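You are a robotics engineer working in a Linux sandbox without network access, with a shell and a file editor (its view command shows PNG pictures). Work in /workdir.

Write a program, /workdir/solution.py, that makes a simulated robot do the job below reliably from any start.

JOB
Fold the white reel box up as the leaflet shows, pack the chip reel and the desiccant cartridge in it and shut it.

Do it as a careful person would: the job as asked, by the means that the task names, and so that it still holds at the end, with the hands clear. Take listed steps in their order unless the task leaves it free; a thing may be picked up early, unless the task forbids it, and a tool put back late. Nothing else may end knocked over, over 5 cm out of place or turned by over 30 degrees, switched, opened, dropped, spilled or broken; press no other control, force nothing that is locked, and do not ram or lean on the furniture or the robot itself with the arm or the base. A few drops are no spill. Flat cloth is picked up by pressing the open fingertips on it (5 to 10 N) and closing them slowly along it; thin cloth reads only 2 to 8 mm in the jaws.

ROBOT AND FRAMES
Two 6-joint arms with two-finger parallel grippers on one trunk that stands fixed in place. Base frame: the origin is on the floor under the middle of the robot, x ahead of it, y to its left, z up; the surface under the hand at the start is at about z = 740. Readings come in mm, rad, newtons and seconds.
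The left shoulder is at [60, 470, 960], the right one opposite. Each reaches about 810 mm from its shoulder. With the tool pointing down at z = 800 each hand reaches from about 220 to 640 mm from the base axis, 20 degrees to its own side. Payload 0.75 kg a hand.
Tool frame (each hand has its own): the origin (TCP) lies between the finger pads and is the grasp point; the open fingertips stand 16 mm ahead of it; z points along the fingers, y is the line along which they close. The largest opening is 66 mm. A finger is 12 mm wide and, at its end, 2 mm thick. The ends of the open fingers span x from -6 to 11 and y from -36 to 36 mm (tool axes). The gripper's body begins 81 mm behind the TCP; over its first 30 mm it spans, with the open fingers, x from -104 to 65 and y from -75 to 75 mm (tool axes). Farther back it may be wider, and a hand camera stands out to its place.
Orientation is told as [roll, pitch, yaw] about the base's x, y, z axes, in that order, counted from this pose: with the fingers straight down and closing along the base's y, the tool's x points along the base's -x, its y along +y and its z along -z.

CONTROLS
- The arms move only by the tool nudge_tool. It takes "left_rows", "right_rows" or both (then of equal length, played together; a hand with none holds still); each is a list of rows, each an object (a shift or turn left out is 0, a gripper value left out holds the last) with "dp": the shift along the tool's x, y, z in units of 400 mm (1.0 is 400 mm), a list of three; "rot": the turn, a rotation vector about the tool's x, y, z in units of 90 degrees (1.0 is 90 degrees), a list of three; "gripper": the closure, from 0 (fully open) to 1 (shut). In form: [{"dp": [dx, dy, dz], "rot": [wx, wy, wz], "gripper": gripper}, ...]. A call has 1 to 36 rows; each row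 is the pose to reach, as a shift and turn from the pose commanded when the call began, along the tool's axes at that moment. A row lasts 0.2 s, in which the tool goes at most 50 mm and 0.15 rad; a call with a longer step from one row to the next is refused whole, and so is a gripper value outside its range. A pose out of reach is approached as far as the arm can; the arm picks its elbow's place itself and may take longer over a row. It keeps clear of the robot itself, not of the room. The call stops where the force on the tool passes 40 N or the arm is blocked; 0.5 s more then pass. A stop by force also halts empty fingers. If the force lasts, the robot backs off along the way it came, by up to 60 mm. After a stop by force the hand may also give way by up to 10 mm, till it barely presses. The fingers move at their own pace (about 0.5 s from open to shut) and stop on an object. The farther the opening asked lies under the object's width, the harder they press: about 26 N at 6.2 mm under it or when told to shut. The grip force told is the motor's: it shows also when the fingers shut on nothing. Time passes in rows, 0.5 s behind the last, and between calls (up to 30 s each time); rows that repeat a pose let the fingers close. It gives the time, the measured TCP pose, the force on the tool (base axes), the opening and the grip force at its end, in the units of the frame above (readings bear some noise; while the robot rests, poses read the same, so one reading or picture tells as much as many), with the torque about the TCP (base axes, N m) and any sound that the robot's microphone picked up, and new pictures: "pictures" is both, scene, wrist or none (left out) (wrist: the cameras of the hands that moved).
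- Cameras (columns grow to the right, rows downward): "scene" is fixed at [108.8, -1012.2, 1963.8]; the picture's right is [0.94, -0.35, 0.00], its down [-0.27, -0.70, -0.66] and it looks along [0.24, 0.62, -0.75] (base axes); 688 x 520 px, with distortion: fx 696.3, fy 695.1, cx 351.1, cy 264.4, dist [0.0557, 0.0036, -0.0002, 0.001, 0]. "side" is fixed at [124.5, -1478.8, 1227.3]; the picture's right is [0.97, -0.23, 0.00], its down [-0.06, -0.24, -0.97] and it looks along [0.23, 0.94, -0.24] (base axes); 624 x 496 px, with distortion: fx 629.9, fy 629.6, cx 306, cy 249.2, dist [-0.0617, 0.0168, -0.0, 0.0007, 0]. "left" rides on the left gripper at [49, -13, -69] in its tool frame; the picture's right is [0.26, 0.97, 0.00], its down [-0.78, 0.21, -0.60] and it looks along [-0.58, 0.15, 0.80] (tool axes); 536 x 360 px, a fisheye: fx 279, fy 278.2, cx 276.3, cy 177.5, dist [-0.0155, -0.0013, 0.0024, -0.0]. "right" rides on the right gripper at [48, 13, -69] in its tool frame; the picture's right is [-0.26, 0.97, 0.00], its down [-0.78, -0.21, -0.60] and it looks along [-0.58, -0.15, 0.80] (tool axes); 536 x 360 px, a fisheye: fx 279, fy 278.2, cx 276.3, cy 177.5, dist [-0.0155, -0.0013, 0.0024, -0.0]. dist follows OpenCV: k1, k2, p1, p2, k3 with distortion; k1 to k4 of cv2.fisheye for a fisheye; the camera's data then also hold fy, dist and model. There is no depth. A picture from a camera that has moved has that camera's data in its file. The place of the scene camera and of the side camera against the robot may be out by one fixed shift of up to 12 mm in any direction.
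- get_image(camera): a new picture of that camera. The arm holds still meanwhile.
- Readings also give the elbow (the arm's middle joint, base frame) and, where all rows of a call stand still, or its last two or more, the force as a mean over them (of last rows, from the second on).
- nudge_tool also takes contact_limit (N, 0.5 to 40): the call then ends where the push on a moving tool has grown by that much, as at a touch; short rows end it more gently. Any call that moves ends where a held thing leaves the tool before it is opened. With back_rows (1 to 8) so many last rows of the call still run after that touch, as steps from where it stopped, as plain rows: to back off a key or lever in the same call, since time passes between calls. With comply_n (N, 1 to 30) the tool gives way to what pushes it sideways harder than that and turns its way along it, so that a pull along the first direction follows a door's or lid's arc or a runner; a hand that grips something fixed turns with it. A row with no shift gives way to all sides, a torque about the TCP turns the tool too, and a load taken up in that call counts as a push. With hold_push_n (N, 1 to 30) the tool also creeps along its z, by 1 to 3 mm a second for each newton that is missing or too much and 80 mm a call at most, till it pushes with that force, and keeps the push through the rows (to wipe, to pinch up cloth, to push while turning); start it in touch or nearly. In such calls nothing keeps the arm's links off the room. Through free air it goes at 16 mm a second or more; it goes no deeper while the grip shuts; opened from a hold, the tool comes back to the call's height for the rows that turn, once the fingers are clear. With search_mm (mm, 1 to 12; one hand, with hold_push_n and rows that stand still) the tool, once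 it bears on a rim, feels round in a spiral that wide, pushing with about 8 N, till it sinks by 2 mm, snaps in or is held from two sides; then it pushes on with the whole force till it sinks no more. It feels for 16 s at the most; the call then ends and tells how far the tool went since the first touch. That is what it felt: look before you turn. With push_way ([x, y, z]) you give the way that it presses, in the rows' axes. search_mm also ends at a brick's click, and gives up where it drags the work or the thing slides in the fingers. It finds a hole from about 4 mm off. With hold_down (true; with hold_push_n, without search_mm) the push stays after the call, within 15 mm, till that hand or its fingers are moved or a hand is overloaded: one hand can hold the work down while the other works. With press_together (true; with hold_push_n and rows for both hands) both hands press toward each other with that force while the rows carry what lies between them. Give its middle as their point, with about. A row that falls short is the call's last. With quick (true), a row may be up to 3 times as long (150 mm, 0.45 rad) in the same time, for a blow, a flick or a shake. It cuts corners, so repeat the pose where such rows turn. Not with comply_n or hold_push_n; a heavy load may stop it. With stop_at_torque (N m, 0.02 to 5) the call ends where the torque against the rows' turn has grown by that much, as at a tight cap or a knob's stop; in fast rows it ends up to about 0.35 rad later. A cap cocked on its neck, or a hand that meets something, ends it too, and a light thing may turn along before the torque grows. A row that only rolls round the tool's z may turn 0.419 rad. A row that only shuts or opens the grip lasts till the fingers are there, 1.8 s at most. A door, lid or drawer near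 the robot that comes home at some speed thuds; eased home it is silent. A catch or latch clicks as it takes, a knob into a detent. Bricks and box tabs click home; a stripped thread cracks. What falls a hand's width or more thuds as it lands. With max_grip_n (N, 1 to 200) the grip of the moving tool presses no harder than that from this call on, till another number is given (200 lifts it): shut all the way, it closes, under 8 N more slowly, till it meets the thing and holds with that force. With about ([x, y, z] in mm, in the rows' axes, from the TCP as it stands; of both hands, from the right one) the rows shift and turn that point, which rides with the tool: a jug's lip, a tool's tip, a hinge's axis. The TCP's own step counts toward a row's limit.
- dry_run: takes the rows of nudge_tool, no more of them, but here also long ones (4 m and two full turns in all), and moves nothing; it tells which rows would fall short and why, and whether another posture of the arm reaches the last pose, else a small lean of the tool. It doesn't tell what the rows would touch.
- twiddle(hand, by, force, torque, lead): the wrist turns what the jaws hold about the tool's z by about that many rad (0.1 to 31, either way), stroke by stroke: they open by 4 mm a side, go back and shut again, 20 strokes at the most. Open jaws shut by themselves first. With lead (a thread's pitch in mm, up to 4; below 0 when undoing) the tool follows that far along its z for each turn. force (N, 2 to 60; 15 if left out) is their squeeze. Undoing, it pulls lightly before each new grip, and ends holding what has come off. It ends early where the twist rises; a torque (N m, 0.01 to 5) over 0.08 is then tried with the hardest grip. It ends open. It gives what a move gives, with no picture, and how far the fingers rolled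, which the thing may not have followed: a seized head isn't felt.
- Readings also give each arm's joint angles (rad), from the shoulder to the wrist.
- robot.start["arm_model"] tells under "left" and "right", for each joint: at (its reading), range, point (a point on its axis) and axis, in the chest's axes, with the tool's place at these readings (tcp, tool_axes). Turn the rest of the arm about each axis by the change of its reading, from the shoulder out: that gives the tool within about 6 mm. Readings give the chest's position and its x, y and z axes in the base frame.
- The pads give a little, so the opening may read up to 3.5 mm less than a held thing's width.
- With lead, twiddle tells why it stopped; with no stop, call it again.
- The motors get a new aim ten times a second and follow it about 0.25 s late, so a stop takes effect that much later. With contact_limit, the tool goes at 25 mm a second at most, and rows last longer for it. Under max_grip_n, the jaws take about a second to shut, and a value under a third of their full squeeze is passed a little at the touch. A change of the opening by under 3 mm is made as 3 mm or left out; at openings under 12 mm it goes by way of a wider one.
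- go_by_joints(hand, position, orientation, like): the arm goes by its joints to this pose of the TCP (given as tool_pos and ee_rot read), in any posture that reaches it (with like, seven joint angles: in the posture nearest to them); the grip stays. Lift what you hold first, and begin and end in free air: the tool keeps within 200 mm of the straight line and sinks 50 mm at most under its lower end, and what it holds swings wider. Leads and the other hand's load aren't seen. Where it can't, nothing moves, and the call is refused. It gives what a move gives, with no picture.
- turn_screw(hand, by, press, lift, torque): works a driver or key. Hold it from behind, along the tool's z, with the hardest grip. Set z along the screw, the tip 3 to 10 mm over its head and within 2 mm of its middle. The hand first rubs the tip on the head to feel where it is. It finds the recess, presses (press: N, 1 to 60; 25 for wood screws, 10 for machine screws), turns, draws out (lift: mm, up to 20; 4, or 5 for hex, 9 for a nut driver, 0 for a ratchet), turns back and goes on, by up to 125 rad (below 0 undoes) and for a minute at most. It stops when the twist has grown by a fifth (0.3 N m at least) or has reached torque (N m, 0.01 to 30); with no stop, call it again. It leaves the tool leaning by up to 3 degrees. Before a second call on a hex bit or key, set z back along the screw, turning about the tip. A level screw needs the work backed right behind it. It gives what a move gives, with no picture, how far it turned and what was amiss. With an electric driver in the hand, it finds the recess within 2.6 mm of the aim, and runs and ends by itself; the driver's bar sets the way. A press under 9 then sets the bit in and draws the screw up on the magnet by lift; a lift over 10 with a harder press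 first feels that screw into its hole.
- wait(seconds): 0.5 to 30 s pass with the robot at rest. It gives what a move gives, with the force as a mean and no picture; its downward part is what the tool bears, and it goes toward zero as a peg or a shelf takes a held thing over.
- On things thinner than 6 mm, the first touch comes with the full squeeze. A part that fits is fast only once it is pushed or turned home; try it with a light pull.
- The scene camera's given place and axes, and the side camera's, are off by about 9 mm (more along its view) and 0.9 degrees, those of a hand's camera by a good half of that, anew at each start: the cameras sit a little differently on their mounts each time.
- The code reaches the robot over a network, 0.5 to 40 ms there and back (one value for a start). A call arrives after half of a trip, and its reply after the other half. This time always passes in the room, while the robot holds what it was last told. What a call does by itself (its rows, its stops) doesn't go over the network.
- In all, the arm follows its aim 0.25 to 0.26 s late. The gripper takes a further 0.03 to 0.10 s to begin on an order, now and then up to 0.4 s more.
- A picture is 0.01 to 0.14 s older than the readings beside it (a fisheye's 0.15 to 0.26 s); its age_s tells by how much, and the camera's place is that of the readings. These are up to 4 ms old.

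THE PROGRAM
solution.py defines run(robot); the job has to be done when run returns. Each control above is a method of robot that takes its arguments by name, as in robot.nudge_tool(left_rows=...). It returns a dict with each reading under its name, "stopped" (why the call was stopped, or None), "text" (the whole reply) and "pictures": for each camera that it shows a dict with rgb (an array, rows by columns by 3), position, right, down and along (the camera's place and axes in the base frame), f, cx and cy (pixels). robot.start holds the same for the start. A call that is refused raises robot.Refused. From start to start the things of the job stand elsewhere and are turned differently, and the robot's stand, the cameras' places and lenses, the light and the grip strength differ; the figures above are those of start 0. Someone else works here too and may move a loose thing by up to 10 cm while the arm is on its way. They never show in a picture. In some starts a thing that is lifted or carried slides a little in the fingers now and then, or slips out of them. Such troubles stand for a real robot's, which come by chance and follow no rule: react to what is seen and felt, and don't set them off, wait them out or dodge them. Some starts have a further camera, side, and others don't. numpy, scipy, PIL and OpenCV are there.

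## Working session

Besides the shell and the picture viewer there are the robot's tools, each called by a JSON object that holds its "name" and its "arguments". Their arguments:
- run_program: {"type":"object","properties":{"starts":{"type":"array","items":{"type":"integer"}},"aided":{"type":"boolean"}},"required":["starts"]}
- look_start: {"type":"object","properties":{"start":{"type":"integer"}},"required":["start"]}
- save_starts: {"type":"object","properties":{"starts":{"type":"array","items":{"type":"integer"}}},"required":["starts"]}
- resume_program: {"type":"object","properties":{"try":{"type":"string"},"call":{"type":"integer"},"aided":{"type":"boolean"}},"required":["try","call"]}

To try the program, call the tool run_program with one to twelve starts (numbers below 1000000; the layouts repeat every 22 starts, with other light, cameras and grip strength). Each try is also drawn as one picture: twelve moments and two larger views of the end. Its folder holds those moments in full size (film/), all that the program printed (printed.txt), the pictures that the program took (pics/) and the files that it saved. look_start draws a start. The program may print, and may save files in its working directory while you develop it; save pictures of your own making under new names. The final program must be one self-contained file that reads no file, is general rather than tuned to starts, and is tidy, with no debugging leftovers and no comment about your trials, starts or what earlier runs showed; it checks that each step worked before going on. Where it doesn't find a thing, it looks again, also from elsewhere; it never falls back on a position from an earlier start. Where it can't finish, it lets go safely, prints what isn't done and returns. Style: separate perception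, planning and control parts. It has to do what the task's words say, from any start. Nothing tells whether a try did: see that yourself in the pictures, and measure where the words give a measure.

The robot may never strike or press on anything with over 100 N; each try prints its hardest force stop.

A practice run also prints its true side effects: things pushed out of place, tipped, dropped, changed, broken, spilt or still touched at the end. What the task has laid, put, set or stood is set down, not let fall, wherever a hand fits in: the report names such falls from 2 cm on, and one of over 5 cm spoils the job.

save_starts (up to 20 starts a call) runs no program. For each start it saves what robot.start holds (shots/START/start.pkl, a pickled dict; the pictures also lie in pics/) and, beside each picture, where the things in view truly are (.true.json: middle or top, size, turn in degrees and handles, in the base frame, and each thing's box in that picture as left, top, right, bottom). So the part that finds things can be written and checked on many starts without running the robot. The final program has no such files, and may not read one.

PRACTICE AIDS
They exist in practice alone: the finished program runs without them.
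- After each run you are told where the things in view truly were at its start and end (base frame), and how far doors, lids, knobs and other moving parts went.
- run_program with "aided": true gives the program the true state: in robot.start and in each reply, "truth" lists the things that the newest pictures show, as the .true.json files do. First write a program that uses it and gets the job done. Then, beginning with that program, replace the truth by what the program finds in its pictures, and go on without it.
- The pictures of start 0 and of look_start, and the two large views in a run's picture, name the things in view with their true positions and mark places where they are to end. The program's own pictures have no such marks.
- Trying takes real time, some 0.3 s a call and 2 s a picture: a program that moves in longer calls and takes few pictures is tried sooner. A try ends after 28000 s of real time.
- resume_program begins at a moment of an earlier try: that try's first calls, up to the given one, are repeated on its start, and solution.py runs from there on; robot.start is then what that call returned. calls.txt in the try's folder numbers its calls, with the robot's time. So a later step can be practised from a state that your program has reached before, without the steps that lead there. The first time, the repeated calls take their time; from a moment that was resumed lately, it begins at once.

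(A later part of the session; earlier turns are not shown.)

```bash
cd /workdir && cat src/e_plan3.py; cat dev/mk
```

```text
# ======================================================================================================
# Planning: the steps, and the ways to do each
# ======================================================================================================

FINGER_CHOICES, SWINGS = (1, -1), (0, -12, 12, -24, 24)
WALLS, EARS = ('side+', 'side-', 'front'), ('back ear+', 'back ear-', 'front ear+', 'front ear-')
NOTCHES = np.array(_symmetric([(113.5, -179.5), (108.5, 378), (131, 176)]))
EYE, GAZE = vec(49, 0, -69), unit(vec(-.35, 0, .94))

# Sites (x, y, degrees) around which both arms reach the tray, the lid, or a box that is nearly shut
TRAY_HOME, LID_HOME, SHUT_HOME = (410, -10, -12), (405, -130, -4), (400, -10, 0)


@dataclass
class Way:
    """One way to do a step: its path for a box, how much it is liked, where (u, v) the other hand may pin the box,
    and where the hand needs the table under it."""
    path: partial
    liking: float = 0.
    pins: list = ()
    feet: list = ()

    def outline(self, box):
        """A few poses that stand for the whole path."""
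        return stacked([aim for stage in self.path(box) for aim in stage[::-3][::-1]])

    def __getitem__(self, key):
        return self.path.keywords[key]


@dataclass
class Step:
    """The ways to do a step and the panels that they touch. The other hand either takes one of the helpers' ways,
    or pins the box with some force (u, v, z) and opening. Sweep gives the blocks that the card moves through."""
    ways: list
    touches: tuple
    home: tuple = TRAY_HOME
    pin_force: tuple = (0, 0, -15)
    pin_gap: float = OPEN
    helpers: list = ()
    sweep: partial = None
    hands: tuple = HANDS


def sign_of(name):
    return -1 if name.endswith('-') else 1


def roll_step(name):
    """Give the front a first bend by lifting its edge, or a side by lifting the blank at the opposite edge."""
    if name == 'front':
        return front_step(partial(roll_path, name=name, along=0, span=FRONT_EDGE - WALL_V, top=53, push=3.5), -2)
    s = sign_of(name)
    path = partial(roll_path, name=sided('side', -s), span=2 * SIDE_U + WALL, top=34, push=6.5)
    ways = [Way(partial(path, along=along, finger=finger, swing=swing), -abs(swing) / 100,
                [(s * 137, np.clip(along + shift, -70, 70)) for shift in (0, -40, 40)], [(-s * 166, along)])
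            for along, finger, swing in product((-85, -40, 0, 40, 85), FINGER_CHOICES, SWINGS)]
    return Step(ways, (sided('side', -s),), pin_force=(-3.5 * s, 0, -15), sweep=partial(tipped_blocks, pinned=name, degrees=36))


def tilt_step(name):
    """Give a panel a first bend, by tipping the box about its crease."""
    s, kind = sign_of(name), name.rstrip('+-')
    walls, alongs, pins, top, share, gap, home = {
        'side': ([sided('side', -s)], (-70, 0, 70), [(s * 137, v) for v in (0, -60, 60)], 45, 1, OPEN, TRAY_HOME),
        'front': (['side+', 'side-'], (20, 60), [(u, -142) for u in (0, -50, 50)], 42, 1, 20, TRAY_HOME),
        'back': (['side+', 'side-'], (-20, -60), [(u, 142) for u in (0, -50, 50)], 42, 1, 20, TRAY_HOME),
        'wing': ([sided('side', -s)], (-20, 60), [(s * 128, v) for v in (270, 240, 310)], 45, 1, 30, LID_HOME),
        'flap': (['front'], (-50, 0, 50), [(u, 402) for u in (0, -50, 50)], 45, .5, 30, LID_HOME)}[kind]
    ways = [Way(partial(tilt_path, name=wall, along=along, finger=finger, swing=swing, pinned=name, top=top, share=share), -abs(swing) / 200, pins)
            for wall, along, finger, swing in product(walls, alongs, FINGER_CHOICES, (0, -15, 15, -30, 30))]
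    return Step(ways, tuple(walls), home, (0, 0, -8), gap, sweep=partial(tipped_blocks, pinned=name, degrees=top))


def fold_step(name, final):
    s, kind = sign_of(name), name.rstrip('+-')
    places = {'side': [(v, [(-s * u, np.clip(v, -65, 65)) for u in (20, 60)]) for v in (-85, -40, 0, 40, 85)],
              'wing': [(v, [(-s * u, max(v - back, 200)) for back in (0, 50) for u in (0, 50)]) for v in (230, 280, 330)],
              'flap': [(u, [(u, v) for v in (280, 250, 225)]) for u in (-55, 0, 55)]}[kind]
    ways = [Way(partial(fold_path, name=name, along=along, finger=finger, swing=swing, final=final, lean=lean),
                -abs(swing) / 100 + (lean - 14) / 40, pins)
            for (along, pins), finger, swing, lean in product(places, FINGER_CHOICES, SWINGS, (8, 14))]
    return Step(ways, (name,), TRAY_HOME if kind == 'side' else LID_HOME, (*3 * vec(*PANELS[name][2]), -14))


def ear_step(name, final):
    ways = [Way(partial(ear_path, name=name, heading=heading, lean=lean, finger=finger, final=final), -lean / 50,
                [(0, -PANELS[name][2][1] * v) for v in (20, 55)])
            for (heading, lean), finger in product([(0, 0), *product(range(0, 360, 45), (10, 20))], FINGER_CHOICES)]
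    return Step(ways, (PANELS[name][0],), pin_force=(0, 0, -10))


def front_step(path, brace):
    ways = [Way(partial(path, finger=finger, swing=swing), -abs(swing) / 100, [(u, v) for v in (40, 10) for u in (0, -40, 40)])
            for finger, swing in product(FINGER_CHOICES, SWINGS)]
    return Step(ways, ('front', 'front ear+', 'front ear-'), pin_force=(0, brace, -15))


def seat_step():
    return Step([Way(partial(seat_path, finger=finger, lean=lean), -abs(lean) / 30) for finger, lean in product(FINGER_CHOICES, (0, -6, 6))], WALLS)


def raise_step(flat):
    ways = [Way(partial(raise_path, along=along, finger=finger, swing=swing, flat=flat), -abs(swing) / 150, [(along, v) for v in (-40, -65)])
            for along, finger, swing in product((-40, 0, 40), FINGER_CHOICES, SWINGS)]
    return Step(ways, ('back',), LID_HOME, (0, 0, -9), sweep=lambda box: lid_blocks(box, (25, 5), (55, 10), (90, 0), (90, 26)))


def lay_step(name, hand):
    if name == 'reel':
        ways = [Way(partial(lay_reel_path, heading=heading, finger=finger)) for heading, finger in product((45, 135), FINGER_CHOICES)]
    else:
        ways = [Way(partial(lay_cartridge_path, heading=heading, finger=finger, lean=lean), -abs(lean) / 100)
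                for heading, finger, lean in product(range(0, 180, 30), FINGER_CHOICES, (0, -15, 15))]
    return Step(ways, WALLS, SHUT_HOME, hands=(hand,))


def nudge_step(heading, off, goal):
    return Step([Way(partial(nudge_reel_path, heading=heading, finger=finger, off=off, goal=goal)) for finger in FINGER_CHOICES], WALLS, SHUT_HOME)


def shut_step():
    return Step([Way(partial(flap_path, lean=lean), -abs(lean - 26) / 60) for lean in (18, 26, 36)], tuple(HINGES), SHUT_HOME,
                helpers=[Way(partial(shut_path, finger=finger, swing=swing), -abs(swing) / 100) for finger, swing in product(FINGER_CHOICES, SWINGS)],
                sweep=lambda box: lid_blocks(box, (60, 10), (90, 20), (90, 50)))


def carry_step(walls, site):
    return Step([Way(partial(carry_path, name=wall, along=along, finger=finger, swing=swing, site=site), -abs(swing) / 200 - abs(along) / 400)
                 for wall, along, finger, swing in product(walls, (-60, 0, 60), FINGER_CHOICES, (0, -20, 20, -40, 40))], walls)


# ======================================================================================================
# Planning: which hand does a step and how, what the other hand does, and where the box has to stand
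# ======================================================================================================

@dataclass
class Plan:
    """The helper gives the other hand's path for a box."""
    ease: float = -np.inf
    hand: str = None
    way: Way = None
    helper: partial = None


def thing_blocks(name, site):
    """The room that a thing takes up."""
    R = about_z(site[2])
    holder = [((0, 0, TABLE), R, (62, 35, 42))]
    parts = {'reel': [((0, 0, REEL_HEIGHT + 20), R, (90, 10, 70)), *holder], 'holder': holder,
             'cartridge': [((0, 0, TABLE), R, CARTRIDGE * vec(1, 1, 2))],
             'leaflet': [((0, 0, 872), R @ turn(EY, -54), (166, 212, 5)), ((60, 0, TABLE), R, (140, 225, 20))]}
    return [Block(placed(vec(*centre)[None], site)[0], axes, vec(*half)) for centre, axes, half in parts[name]]


def home_site(box, home):
    """A home, mirrored for a box that has its lid to the right."""
    x, y, yaw = home[0], home[1] * np.sign(np.cos(box.yaw)), np.radians(home[2] if np.cos(box.yaw) > 0 else 180 - home[2])
    return vec(x, y, box.yaw + wrap(yaw - box.yaw))


def edge_points(box):
    table = EDGE_TABLE[::4]
    return box.place(np.c_[table[:, :2], np.zeros(len(table))], table[:, 4].astype(int))


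def rest_aim(hand):
    side = np.sign(SHOULDER[hand][1])
    return Aim(vec(390, side * 370, 1060), attitude(-side * 75, 24))


def survey_aims(hand):
    side = np.sign(SHOULDER[hand][1])
    return [Aim(vec(x, side * y, 1075), attitude(side * heading, 0)) for x, y, heading in ((410, 340, 60), (340, 190, -15), (390, 170, -95))]


class Attitudes:
    """Attitudes of a hand, by heading (away from its shoulder), lean and roll, and how much each is liked."""

    def __init__(self, headings, leans):
        angles = grid(headings, leans, (0, 270, 90))
        self.R = np.array([attitude(*row) for row in angles])
        self.liking = -abs(angles[:, 0]) / 500 - abs(angles[:, 1] - 15) / 200 - angles[:, 2] % 180 / 250


REACHING, SLIDING = Attitudes((-75, 75, 25), (6, 46, 10)), Attitudes((-180, 150, 30), (6, 16, 10))


class Stances:
    """Attitudes for one hand at some points of the table; those at the first points are liked more."""

    def __init__(self, hand, points, attitudes=REACHING):
        outward = np.arctan2(*(points - SHOULDER[hand]).T[1::-1])
        self.R = (about_z(outward)[:, None] @ attitudes.R).reshape(-1, 3, 3)
        self.index = np.repeat(np.arange(len(points)), len(attitudes.R))
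        self.points, self.liking = points[self.index], np.tile(attitudes.liking, len(points)) - .07 * self.index

    def presses(self, gap, shifts):
        """For each attitude, the poses that press at some shifts from its point."""
        tips, gaps = pressing_tip(self.R, gap)
        p = (self.points - np.einsum('nij,nj->ni', self.R, tips))[:, None] + shifts
        return p, np.broadcast_to(self.R[:, None], (*p.shape, 3)), np.broadcast_to(gaps[:, None], p.shape[:2])


class Planner:
    """Knows the things on the table (name: site) and its near edge, and chooses among the ways to do a step."""
    FAIR, GOOD = .2, .5

    def __init__(self, estimate):
        self.estimate, self.things, self.edge = estimate, {}, vec(300, 0)

    def blocks(self, but=None):
        return [block for name, site in self.things.items() if name != but for block in thing_blocks(name, site)]

    def room(self, hand, box, touches=(), but=None):
        return Room(self.estimate.kinematics(hand), self.blocks(but), raised_blocks(box, touches))

    def support(self, points):
        """How far points lie within the table's edge."""
        return points[..., 0] - self.edge[0] - self.edge[1] * points[..., 1]

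    def space(self, points):
        """How far sets of points keep from the robot's platform and the things."""
        return np.min([block.distance(points).min(-1) for block in (PLATFORM, *self.blocks())], 0)

    def plan(self, box, step):
        return self._plan(box, step, self._outlines(box, step.ways))

    @staticmethod
    def _outlines(box, ways):
        p, R, gap = map(np.array, zip(*(way.outline(box) for way in ways)))
        return box.local(p), box.R.T @ R, gap

    def _plan(self, box, step, outlines, least=-.3):
        swept = step.sweep(box) if step.sweep else []
        limit = min((self.space(np.vstack([block.points() for block in swept])) - 3) / 15, 1) if swept else 1
        if limit < least:
            return Plan()
        p, R, gap = outlines[0] @ box.R.T + box.origin, box.R @ outlines[1], outlines[2]
        rooms = {hand: self.room(hand, box, step.touches) for hand in step.hands}
        rated = [(ease, hand, i) for hand in step.hands for i, ease in enumerate(np.minimum(rooms[hand].ease_of(p, R, gap), limit))
                 if ease > least and all(self.support(box.at(*foot)) > 0 for foot in step.ways[i].feet)]
        best, merit, known = Plan(), -np.inf, {}
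        for ease, hand, i in sorted(rated, key=lambda r: -r[0] - step.ways[r[2]].liking)[:25]:
            way, helper = step.ways[i], None
            if ease + way.liking > merit and (way.pins or step.helpers):
                arm = rooms[hand].swept(p[i], R[i], gap[i])
                helper_ease, helper = self._helper(other(hand), box, step, arm) if step.helpers else \
                    self._pin(other(hand), box, step, way.pins, swept, arm, known)
                ease = min(ease, helper_ease)
            if ease + way.liking > merit and ease > least:
                best, merit = Plan(ease, hand, way, helper), ease + way.liking
        return best

    def _helper(self, hand, box, step, arm):
        room = self.room(hand, box, step.touches).beside(arm)
        eases = room.ease_of(*map(np.array, zip(*(way.outline(box) for way in step.helpers))))
        best = np.argmax(eases + [way.liking for way in step.helpers])
        return eases[best], step.helpers[best].path

    def _pin(self, hand, box, step, spots, swept, arm, known):
        """The most comfortable way to press on one of some spots beside the other arm, and its ease."""
        key = hand, tuple(spots)
        if key not in known:
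            room, stances = self.room(hand, box), Stances(hand, np.array([box.at(*spot, CARD) for spot in spots]))
            room.blocks += swept
            poses = stances.presses(step.pin_gap, np.outer((35, 0), EZ))
            known[key] = room, stances, poses, np.where(self.support(stances.points) > 0, room.ease_of(*poses), -np.inf)
        room, stances, poses, alone = known[key]
        chosen = np.argsort(-alone - stances.liking)[:60]
        eases = np.minimum(alone[chosen], room.beside(arm).ease_of(*(part[chosen, 1:] for part in poses)))
        best = np.argmax(eases + stances.liking[chosen])
        return 1.5 * eases[best], partial(pin_path, spot=spots[stances.index[chosen[best]]], R=stances.R[chosen[best]],
                                          force=step.pin_force, gap=step.pin_gap)

    def free_sites(self, box, home):
        """Sites to which the box can slide straight from here, the nearest to a home first."""
        home = home_site(box, home)
        sites = home + grid((-72, 108, 18), (-225, 225, 25), (-.5, .875, .125)) * vec(1, 1, np.sign(np.cos(box.yaw)))
        apart = lambda site: np.linalg.norm((sites - site) * vec(1.6, 1, 250), axis=1)
        sites = sites[np.argsort(apart(home) + .4 * apart(box.site))]
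        rim = edge_points(box.placed(0, 0, 0))
        now = self.space(placed(rim, box.site))
        for site in sites[self.support(sites) > 75]:
            if self.space(placed(rim, site)) > 18 and self.space(placed(rim, np.linspace(box.site, site, 8))).min() > min(now - 1, 12):
                yield site

    def site_for(self, box, step):
        """A site where the step is easier than here, if there is one."""
        outlines = self._outlines(box, step.ways)
        best, ease = None, max(self._plan(box, step, outlines).ease + .1, -.1)
        for tried, site in enumerate(islice(self.free_sites(box, step.home), 500)):
            if ease > self.GOOD - tried / 1000:
                break
            plan = self._plan(box.placed(*site), step, outlines, ease)
            if plan.way:
                best, ease = site, plan.ease
        return best

    def drag(self, box, site):
        """Paths on which the fingertips, in opposite notches of the blank, slide it to another site; and their ease."""
        tracks = np.array([[box.placed(*between).at(*notch) for between in np.linspace(box.site, site, 5)] for notch in NOTCHES])
        ways, options = unit(np.gradient(tracks, axis=1) + 2 * EZ) * vec(1, 1, 0), {}
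        for hand in HANDS:
            room, stances = self.room(hand, box), Stances(hand, tracks[:, 2], SLIDING)
            p, R, gap = stances.presses(0, (tracks - tracks[:, 2:3])[stances.index])
            digging = Posture(hand, room.kinematics.joints(p, R)[0]).digging(tracks[stances.index], ways[stances.index]).max(1)
            eases = np.minimum(room.ease_of(p, R, gap), (.62 - digging) * 2).reshape(len(tracks), -1)
            eases = np.minimum(eases + SLIDING.liking / 4, self.support(tracks).min(1)[:, None] / 15 - .5)
            options[hand] = [(row.max(), drag_path(track, R[row.argmax()]))
                             for row, track, R in zip(eases, tracks, stances.R.reshape(len(tracks), -1, 3, 3))]
        pairs = [(min(options['left'][i][0], options['right'][j][0]), options['left'][i][1], options['right'][j][1])
                 for i, j in np.argwhere((NOTCHES[:, None] * NOTCHES < 0).all(2))]
        for ease, left, right in sorted(pairs, key=lambda pair: -pair[0])[:30]:
            if all(self.room('left', box).beside(self.room('right', box).swept(*stacked([b]))).ease([a]) > min(ease, .3) - .01 for a, b in zip(left, right)):
                return ease, {'left': left, 'right': right}
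        return -np.inf, None

    def take(self, box, name):
        """The best way to take a thing; its path is made from the thing's site."""
        ways = [Way(partial(take_reel_path, slant=slant, finger=finger), -abs(slant) / 100)
                for slant, finger in product((0, -15, 15, -30, 30), FINGER_CHOICES)] if name == 'reel' else \
            [Way(partial(take_cartridge_path, finger=finger, lean=lean), -abs(lean) / 100) for finger, lean in product(FINGER_CHOICES, (0, -15, 15))]
        outlines = [np.array(part) for part in zip(*(way.outline(self.things[name]) for way in ways))]
        plans = [Plan(ease, hand, way) for hand in HANDS for way, ease in zip(ways, self.room(hand, box, but=name).ease_of(*outlines))]
        return max(plans, key=lambda plan: plan.ease + plan.way.liking)

    def parking(self, box, is_bare):
        """A site for the cartridge out of the blank's way, unless it is there already."""
        needed = np.vstack([edge_points(box.placed(*between)) for turned in (-.15, .25)
                            for between in np.linspace(box.site, home_site(box, TRAY_HOME) + turned * EZ, 4)])
        now = self.things['cartridge']
        sites = np.vstack([now, grid((300, 620, 20), (-660, 660, 20), (0, 0, 1))])
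        room = np.linalg.norm(sites[:, None, :2] - needed[:, :2], axis=2).min(1)
        around = placed(np.array([(x, y, TABLE) for x, y in ring(55) + ring(20, count=4)]), sites)
        clear = np.min([block.distance(around).min(1) for block in self.blocks('cartridge')], 0) > 70
        near = np.linalg.norm((sites - SHOULDER[self.take(box, 'cartridge').hand])[:, :2], axis=1) < 540
        merit = np.where(is_bare(around).all(1) & clear & near, np.minimum(room, 150) - np.linalg.norm((sites - now)[:, :2], axis=1) / 20, 0)
        return sites[np.argmax(merit)] if room[0] < 60 and merit.max() > room[0] + 15 else None

    def set_down(self, box, hand, site):
        paths = [put_cartridge_path(vec(*site[:2], TABLE), about_z(site[2]), finger, 0) for finger in FINGER_CHOICES]
        return max(paths, key=lambda path: self.room(hand, box).ease(sum(path, [])))

    def order_of_sides(self, box):
        """The far side first, unless the near one is much easier to begin with."""
        far, near = WALLS[:2] if np.cos(box.yaw) > 0 else WALLS[1::-1]

        def best_ease(step):
            site = None if self.plan(box, step).ease > self.FAIR else self.site_for(box, step)
            return self.plan(box if site is None else box.placed(*site), step).ease

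        ease = best_ease(roll_step(far))
        return (far, near) if ease > .1 or ease > best_ease(roll_step(near)) - .1 else (near, far)

    def _gazes(self, box, hand, point, distance):
        """Aims at which a hand's camera sees a point clear of the fingers, their lines of sight, and their ease."""
        tip, R = EYE + distance * GAZE, Stances(hand, point[None]).R
        return [Aim(point, axes, tip) for axes in R], R @ GAZE, self.room(hand, box).ease_of((point - R @ tip)[:, None], R[:, None], OPEN)

    def viewpoints(self, box, name):
        """For each hand, the better one first, the aim from which it sees best how far a panel is folded."""
        point, motion = box.at(*np.mean(PANELS[name][3], 0), 0, name), box.frames[name][0][:, 2] * (name != 'base')
        options = []
        for hand in HANDS:
            aims, sight, ease = self._gazes(box, hand, point, 250)
            merit = 2 * np.minimum(ease, .5) + np.minimum(np.linalg.norm(np.cross(sight, motion), axis=1), .8) - .3 * sight[:, 2] + REACHING.liking / 10
            options.append((merit.max(), hand, aims[merit.argmax()]))
        return [(hand, aim) for merit, hand, aim in sorted(options, key=lambda option: -option[0]) if merit > .8]

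    def close_looks(self, box, hand):
        """Aims from which a hand sees the blank in postures that differ much."""
        options = []
        for u, v in product((-90, 90), (-110, 110, 260)):
            aims, _, ease = self._gazes(box, hand, box.at(u, v), 200)
            options += [aim for aim, easy in zip(aims, ease > .6) if easy]
        joints = self.estimate.kinematics(hand).joints(*stacked(options)[:2])[0] * vec(2, 2, 2, 1, 2, .5)
        chosen = [np.argmin(np.linalg.norm(joints - joints.mean(0), axis=1))]
        for _ in range(3):
            chosen.append(np.argmax(np.linalg.norm(joints[:, None] - joints[chosen], axis=2).min(1)))
        return [options[i] for i in sorted(chosen, key=lambda i: joints[i, 5])]

#!/bin/bash
# usage: mk TRIAL [RUN MARK] : builds solution.py from src + shim + trial
cd /workdir; : > /tmp/state.py
if [ -n "$2" ]; then python3 -c "
import pickle,base64
m=pickle.load(open('runs/$2/marks.pkl','rb'))['$3']; print('STATE=%r'%base64.b64encode(pickle.dumps(m)).decode(),file=open('/tmp/state.py','w')); print('call',m['n'])"; fi
cat src/[a-y]_*.py dev/shim.py /tmp/state.py $(for f in $1; do echo dev/$f.py; done) > solution.py; python3 -m py_compile solution.py
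## context 5: src now has c_find.py (finder), e_plan3 (Step/Planner site search), g_job (Mover/Observer/Worker/Job/run). dev/grid.py "[layouts]" park = offline chain.
```

```bash
cd /workdir && cat src/f_control.py; cat dev/free.py dev/whole.py; dev/mk "free whole"
```

```text
# ======================================================================================================
# Control: soft joints with friction, driven through nudge_tool
# ======================================================================================================

def sag_and_slack(q):
    """How far gravity and friction keep each joint from its command."""
    upper, fore = np.sin(q[1] + ELBOW_OFFSET), np.sin(q[1] + q[2])
    return (vec(0, .0035 + .017 * upper + .006 * fore, .001 + .007 * fore, 0, .001, 0),
            vec(.0022, .0075 + .0105 * max(upper, 0), .0068, .001, .0038, .0005))


class Stopped(Failure):
    """The robot ended a move early."""


class Arm:
    """What one arm was last told, and which way the friction in each of its joints stands."""

    def __init__(self, hand):
        self.hand, self.gap, self.rub, self.bias = hand, OPEN, np.zeros(6), np.zeros(6)
        self.aim = self.q = self.command = None
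        self.adrift = False

    def lead(self, q, force=np.zeros(3), tip=np.zeros(3)):
        """The joint command that brings the arm to q and lets it push there."""
        posture, (sag, slack) = Posture(self.hand, q), sag_and_slack(q)
        self.rub, self.q = np.clip(self.rub + (q - self.q) / .002, -1, 1), q
        push = posture.jacobian(posture.p + posture.R @ tip) @ force / STIFFNESS
        return np.clip(q - sag + slack * self.rub + push + self.bias, LOWEST - .08, HIGHEST)


class Rig:
    """Moves the hands to poses in the frame of the estimate, and takes pictures."""

    def __init__(self, robot, estimate):
        self.robot, self.estimate, self.reading = robot, estimate, robot.start
        self.arms, self.mounts, self.clicks = {hand: Arm(hand) for hand in HANDS}, {}, 0
        for hand in HANDS:
            self._resume(hand)

    def read_pose(self, hand):
        return vec(*self.reading[hand + '_tool_pos']), Rotation.from_euler('xyz', self.reading[hand + '_ee_rot']).as_matrix() @ HAND_DOWN

    def joints(self, hand):
        return inverse(hand, *self.read_pose(hand))[0]

    def width(self, hand):
        return self.reading[hand + '_gripper_width']

    def aim(self, hand):
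        return self.arms[hand].aim

    def actual(self, hand):
        """The last aim, moved to where the hand has got to."""
        aim, (p, R) = self.aim(hand), self.estimate.kinematics(hand).pose(self.joints(hand))
        return aim.but(point=p + R @ aim.tip, R=R)

    def _resume(self, hand):
        """Take the present pose as the commanded one, as the robot does after a stop."""
        arm = self.arms[hand]
        arm.q = arm.command = self.joints(hand)
        arm.bias, arm.adrift = np.zeros(6), True
        arm.aim = Aim(*self.estimate.kinematics(hand).pose(arm.q), np.zeros(3), arm.gap).by(arm.aim.tip if arm.aim else fingertip())

    def synchronise(self, hand, rise=0.):
        """Command a pose outright, so that later rows count from a known one."""
        arm, (p, R) = self.arms[hand], self.read_pose(hand)
        arm.q = self.joints(hand)
        arm.command = arm.lead(inverse(hand, p + rise * EZ, R)[0])
        self._command(hand)
        arm.aim = Aim(*self.estimate.kinematics(hand).pose(arm.q), np.zeros(3), arm.gap).by(arm.aim.tip)

    def _command(self, hand):
        goal = Posture(hand, self.arms[hand].command)
        angles = Rotation.from_matrix(goal.R @ HAND_DOWN).as_euler('xyz')
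        self.reading = self.robot.go_by_joints(hand=hand, position=goal.p.tolist(), orientation=angles.tolist(),
                                               like=list(self.reading[hand + '_joint angles']))
        self.arms[hand].adrift = False

    def move(self, hand, *aims, **options):
        self.move_both({hand: aims}, **options)

    def move_both(self, paths, **options):
        commands = {}
        for hand, aims in paths.items():
            arm, kinematics, rows = self.arms[hand], self.estimate.kinematics(hand), rows_between(self.aim(hand), aims)
            joints, margins = kinematics.joints(*stacked(rows)[:2])
            if margins.min() < -.06 or abs(np.diff([arm.q, *joints], axis=0)).max() > 1.2:
                raise Unreachable(f'the {hand} hand cannot reach')
            commands[hand] = list(zip(joints, rows))
        for hand, aims in paths.items():
            arm = self.arms[hand]
            commands[hand] = [(arm.lead(q, row.force, row.tip), row.gap) for q, row in commands[hand]]
            arm.aim, arm.adrift = aims[-1].but(), arm.adrift or 'hold_push_n' in options
        self._play(commands, options)

    def push(self, hand, force, way):
        """Push from where the hand has got to, with the joints ready to move along a way."""
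        arm, aim = self.arms[hand], self.actual(hand)
        arm.q, arm.aim = self.estimate.kinematics(hand).joints(aim.tcp - 3 * way, aim.R)[0], aim
        self.move(hand, aim.but(force=force))

    def insist(self, hand, gain=1.):
        """Add what each joint lags behind to the commands that follow, until the hand lets up."""
        arm = self.arms[hand]
        arm.bias = arm.bias + gain * np.clip(arm.q - self.joints(hand), -.035, .035)

    def let_up(self, hand):
        self.arms[hand].bias = np.zeros(6)

    def wait(self, seconds):
        self.reading = self.robot.wait(seconds=seconds)

    def lag(self, hand):
        return self.aim(hand).point - self.actual(hand).point

    def travel(self, hand, postures, goal):
        """Follow joint angles through free air to an aim."""
        arm = self.arms[hand]
        self.let_up(hand)
        commands = [(arm.lead(q), goal.gap) for q in postures + postures[-1:] * goal.hold]
        arm.aim = goal.free()
        if commands:
            self._play({hand: commands}, {})
        if arm.adrift or np.linalg.norm(self.lag(hand)) > 8:
            with suppress(self.robot.Refused):
                self._command(hand)

    def _play(self, commands, options):
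        steps = {hand: [] for hand in commands}
        last = {hand: self.arms[hand].command for hand in commands}
        for i in range(max(len(rows) for rows in commands.values())):
            wanted = {hand: rows[min(i, len(rows) - 1)] for hand, rows in commands.items()}
            ends = [(Posture(hand, last[hand]), Posture(hand, q)) for hand, (q, _) in wanted.items()]
            parts = 1 + int(max(max(np.linalg.norm(a.p - b.p) / 46, np.linalg.norm(rotvec(a.R.T @ b.R)) / .14) for a, b in ends))
            for hand, (q, gap) in wanted.items():
                steps[hand] += [(between, gap) for between in np.linspace(last[hand], q, parts + 1)[1:]]
                last[hand] = q
        for first in range(0, len(steps[hand]), 36):
            rows = {hand + '_rows': self._rows(self.arms[hand], part[first:first + 36]) for hand, part in steps.items()}
            self.reading = self.robot.nudge_tool(**rows, **options)
            self.clicks += self.reading['text'].count('click')
            stop, short = self.reading['stopped'], 'out of reach' in self.reading['text']
            if stop and 'held thing' in stop:
                row = re.search(r'row (\d+)', stop)
                return self._play_on(steps, first + (int(row[1]) if row else 36), options)
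            if stop or short:
                for hand in HANDS:
                    self._resume(hand)
                raise Stopped(stop or 'a pose was out of reach')

    def _play_on(self, steps, done, options):
        """The robot also stops where card merely slides out from between the fingers: play the remaining rows."""
        rest = {hand: rows[min(done, len(rows)) - 1:] for hand, rows in steps.items()}
        for hand in sorted(HANDS, key=steps.__contains__):
            if hand in steps:
                self.arms[hand].command, self.arms[hand].gap = steps[hand][max(len(steps[hand]) - len(rest[hand]) - 1, 0)]
            try:
                self._command(hand)
            except self.robot.Refused:
                self.arms[hand].command, self.arms[hand].adrift = self.joints(hand), True
        self._play(rest, options)

    @staticmethod
    def _rows(arm, steps):
        origin, rows = Posture(arm.hand, arm.command), []
        for q, gap in steps:
            posture = Posture(arm.hand, q)
            rows.append({'dp': ((posture.p - origin.p) @ origin.R / 400).tolist(),
                         'rot': (rotvec(origin.R.T @ posture.R) / (np.pi / 2)).tolist()})
            if abs(gap - arm.gap) >= 3 or gap != arm.gap and gap in (0, OPEN):
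                rows[-1]['gripper'], arm.gap = float(np.clip(1 - gap / OPEN, 0, 1)), gap
            arm.command = q
        return rows

    def balls(self, hand):
        return arm_balls(self.estimate.kinematics(hand), self.joints(hand), self.aim(hand).gap)

    def shot(self, source):
        """A new picture, once the arms have come to rest."""
        self.wait(.5)
        camera = Camera(self.robot.get_image(camera=source)['pictures'][source])
        if source not in HANDS:
            shot = Shot(source, camera)
            for hand in HANDS:
                shot.tones.hide(self.estimate.camera(shot)[0], *self.balls(hand))
            return shot
        p, R = self.read_pose(source)
        mount, share = self.mounts.get(source, (None, 0))
        if share < .93 and self.width(source) > OPEN - 1:
            fitted = fit_mount(camera.moved(R.T, -R.T @ p), self.width(source))
            mount, share = self.mounts[source] = fitted if fitted[1] >= share else (mount, share)
        camera.p, camera.R = mount.p, mount.R
        return Shot(source, camera, self.joints(source))


SYNC=False
import time
OUT=[]; WATCH=[]; SYNC=globals().get('SYNC',True)
def log(*a):
    print(*a,*OUT,file=open('log.txt','a')); OUT.clear()
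def aided(): return '' in DEV['robot'].T and not DEV.get('fake')
def place_err(job):
    if not aided(): return ''
    t=true_box(); e=job.box; return 'E(%.0f,%.0f,%.1f)'%(*(e.origin-t.origin)[:2],np.degrees(wrap(e.yaw-t.yaw)))
def angles(job,names):
    r=DEV['robot']; return ' '.join('%s=%.0f~%.0f/%s%s'%(n,job.angle(n),job.estimate.angle_spread(n),r.T[TN[n]]['now'] if TN[n] in r.T else '','' if TN[n] in r.new else '?') for n in names)
def wrapped(cls,name):
    def deco(f):
        old=getattr(cls,name); setattr(cls,name,lambda s,*a,**k:f(old,s,*a,**k))
    return deco
@wrapped(Count,'note')
def _(old,s,r):
    t=r.get('text','') if hasattr(r,'get') else ''
    for m in re.findall(r'click|thud|crack|out of reach|held thing',t): OUT.append('<%s>'%m)
    if hasattr(r,'get') and r.get('stopped') and 'held' not in r['stopped']: OUT.append('<STOP %s>'%r['stopped'][:50])
    return old(s,r)
@wrapped(Estimate,'update')
def _(old,s,shot,*a,**k):
    f=old(s,shot,*a,**k)
    if s is DEV['job'].estimate and shot is not None: OUT.append('%s%d:%s'%(shot.source[0],len(DEV['shots'])-1,'%.2f'%f.share() if f else 'X'))
    return f
@wrapped(Worker,'begin')
def _(old,s,step,*a,**k):
    p,st=old(s,step,*a,**k); OUT.append('{%.2f %s %s %s}'%(p.ease,p.hand[0],''.join('%s%s'%(k[0],v) for k,v in p.way.path.keywords.items() if k in('along','finger','swing','lean','heading')),place_err(s))); return p,st
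def skill(name):
    @wrapped(Worker,name)
    def _(old,s,*a,**k):
        r=DEV['robot']; top=not DEV.get('depth'); DEV['depth']=DEV.get('depth',0)+1
        if OUT: log('  ')
        if top and name!='lay': mark(str(r.n),s)
        head='#%d t%.0f %s %s'%(r.n,s.rig.reading['clock'],name,' '.join(str(x) if not isinstance(x,float) else '%.0f'%x for x in a if isinstance(x,(str,int,float))))
        if name in('carry','drag'): head+=' to %.0f %.0f %.0f'%(*a[-1][:2],np.degrees(a[-1][2]))
        try: return old(s,*a,**k)
        except Exception as e: OUT.append('!!%s'%e); raise
        finally: DEV['depth']-=1; log(head)
for n in 'carry drag roll tilt fold turn_ear curl tuck seat_tabs raise_lid take lay nudge_reel close_lid'.split(): skill(n)
@wrapped(Observer,'inspect')
def _(old,s,*names,**k):
    try: return old(s,*names,**k)
    finally:
        line='   => '+angles(s,names)+' '+place_err(s)+say()
        if aided():
            t=true_box(); r=DEV['robot']
            for n in HINGES:
                d=abs(t.angles[n]-s.angle(n))
                if TN[n] in r.new and d>(4 if n in names else 6):
                    line+=' OFF %s %.0f/%.0f'%(n,s.angle(n),t.angles[n])
                    if SYNC: s.estimate.expect_angle(n,t.angles[n],2)
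            if SYNC and (np.linalg.norm(t.origin-s.box.origin)>15 or abs(wrap(t.yaw-s.box.yaw))>.06): line+=' OFF place'; s.estimate.expect_place(*t.origin[:2],s.box.yaw+wrap(t.yaw-s.box.yaw),4,.02)
        log(line)
@wrapped(Observer,'get_bearings')
def _(old,s):
    v=old(s); T=DEV['robot'].T; log('bearings',place_err(s),say(),'edge',s.planner.edge*vec(1,100))
    for n,k in(('reel','chip reel'),('cartridge','desiccant cartridge'),('leaflet','box leaflet')):
        log('  ',n,s.things[n]*vec(1,1,57.3),*((T[k]['centre'],T[k]['yaw']) if k in T else ()))
    return v
_fs=fit_site
def fit_site(v,sh,site,sp):
    r=_fs(v,sh,site,sp)
    if len(v)<3: OUT.append('fit(%.0f,%.0f,%.0f q%.2f)'%(*(r[0]-site)*vec(1,1,57),r[1].max()))
    return r
@wrapped(Observer,'seen_in_box')
def _(old,s,shape,sp):
    r=old(s,shape,sp); T=DEV['robot'].T; k='chip reel' if shape.tone=='reel' else 'desiccant cartridge'
    log('   => in box',r,*((true_box().local(vec(*T[k]['centre'])).round(),) if aided() else ())); return r
def steps_of(job):
    return list(job.steps().values())
def trial(robot,job):
    job=DEV['job']=job or Job(robot); t=time.process_time()
    try:
        for DEV['step'],step in list(enumerate(steps_of(job)))[DEV.get('step',0):globals().get('LAST',99)]: step()
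    finally: log('END #%d t%.0f cpu%.0f'%(robot.n,job.rig.reading['clock'],time.process_time()-t),angles(job,HINGES)); print('step',DEV['step'])
```

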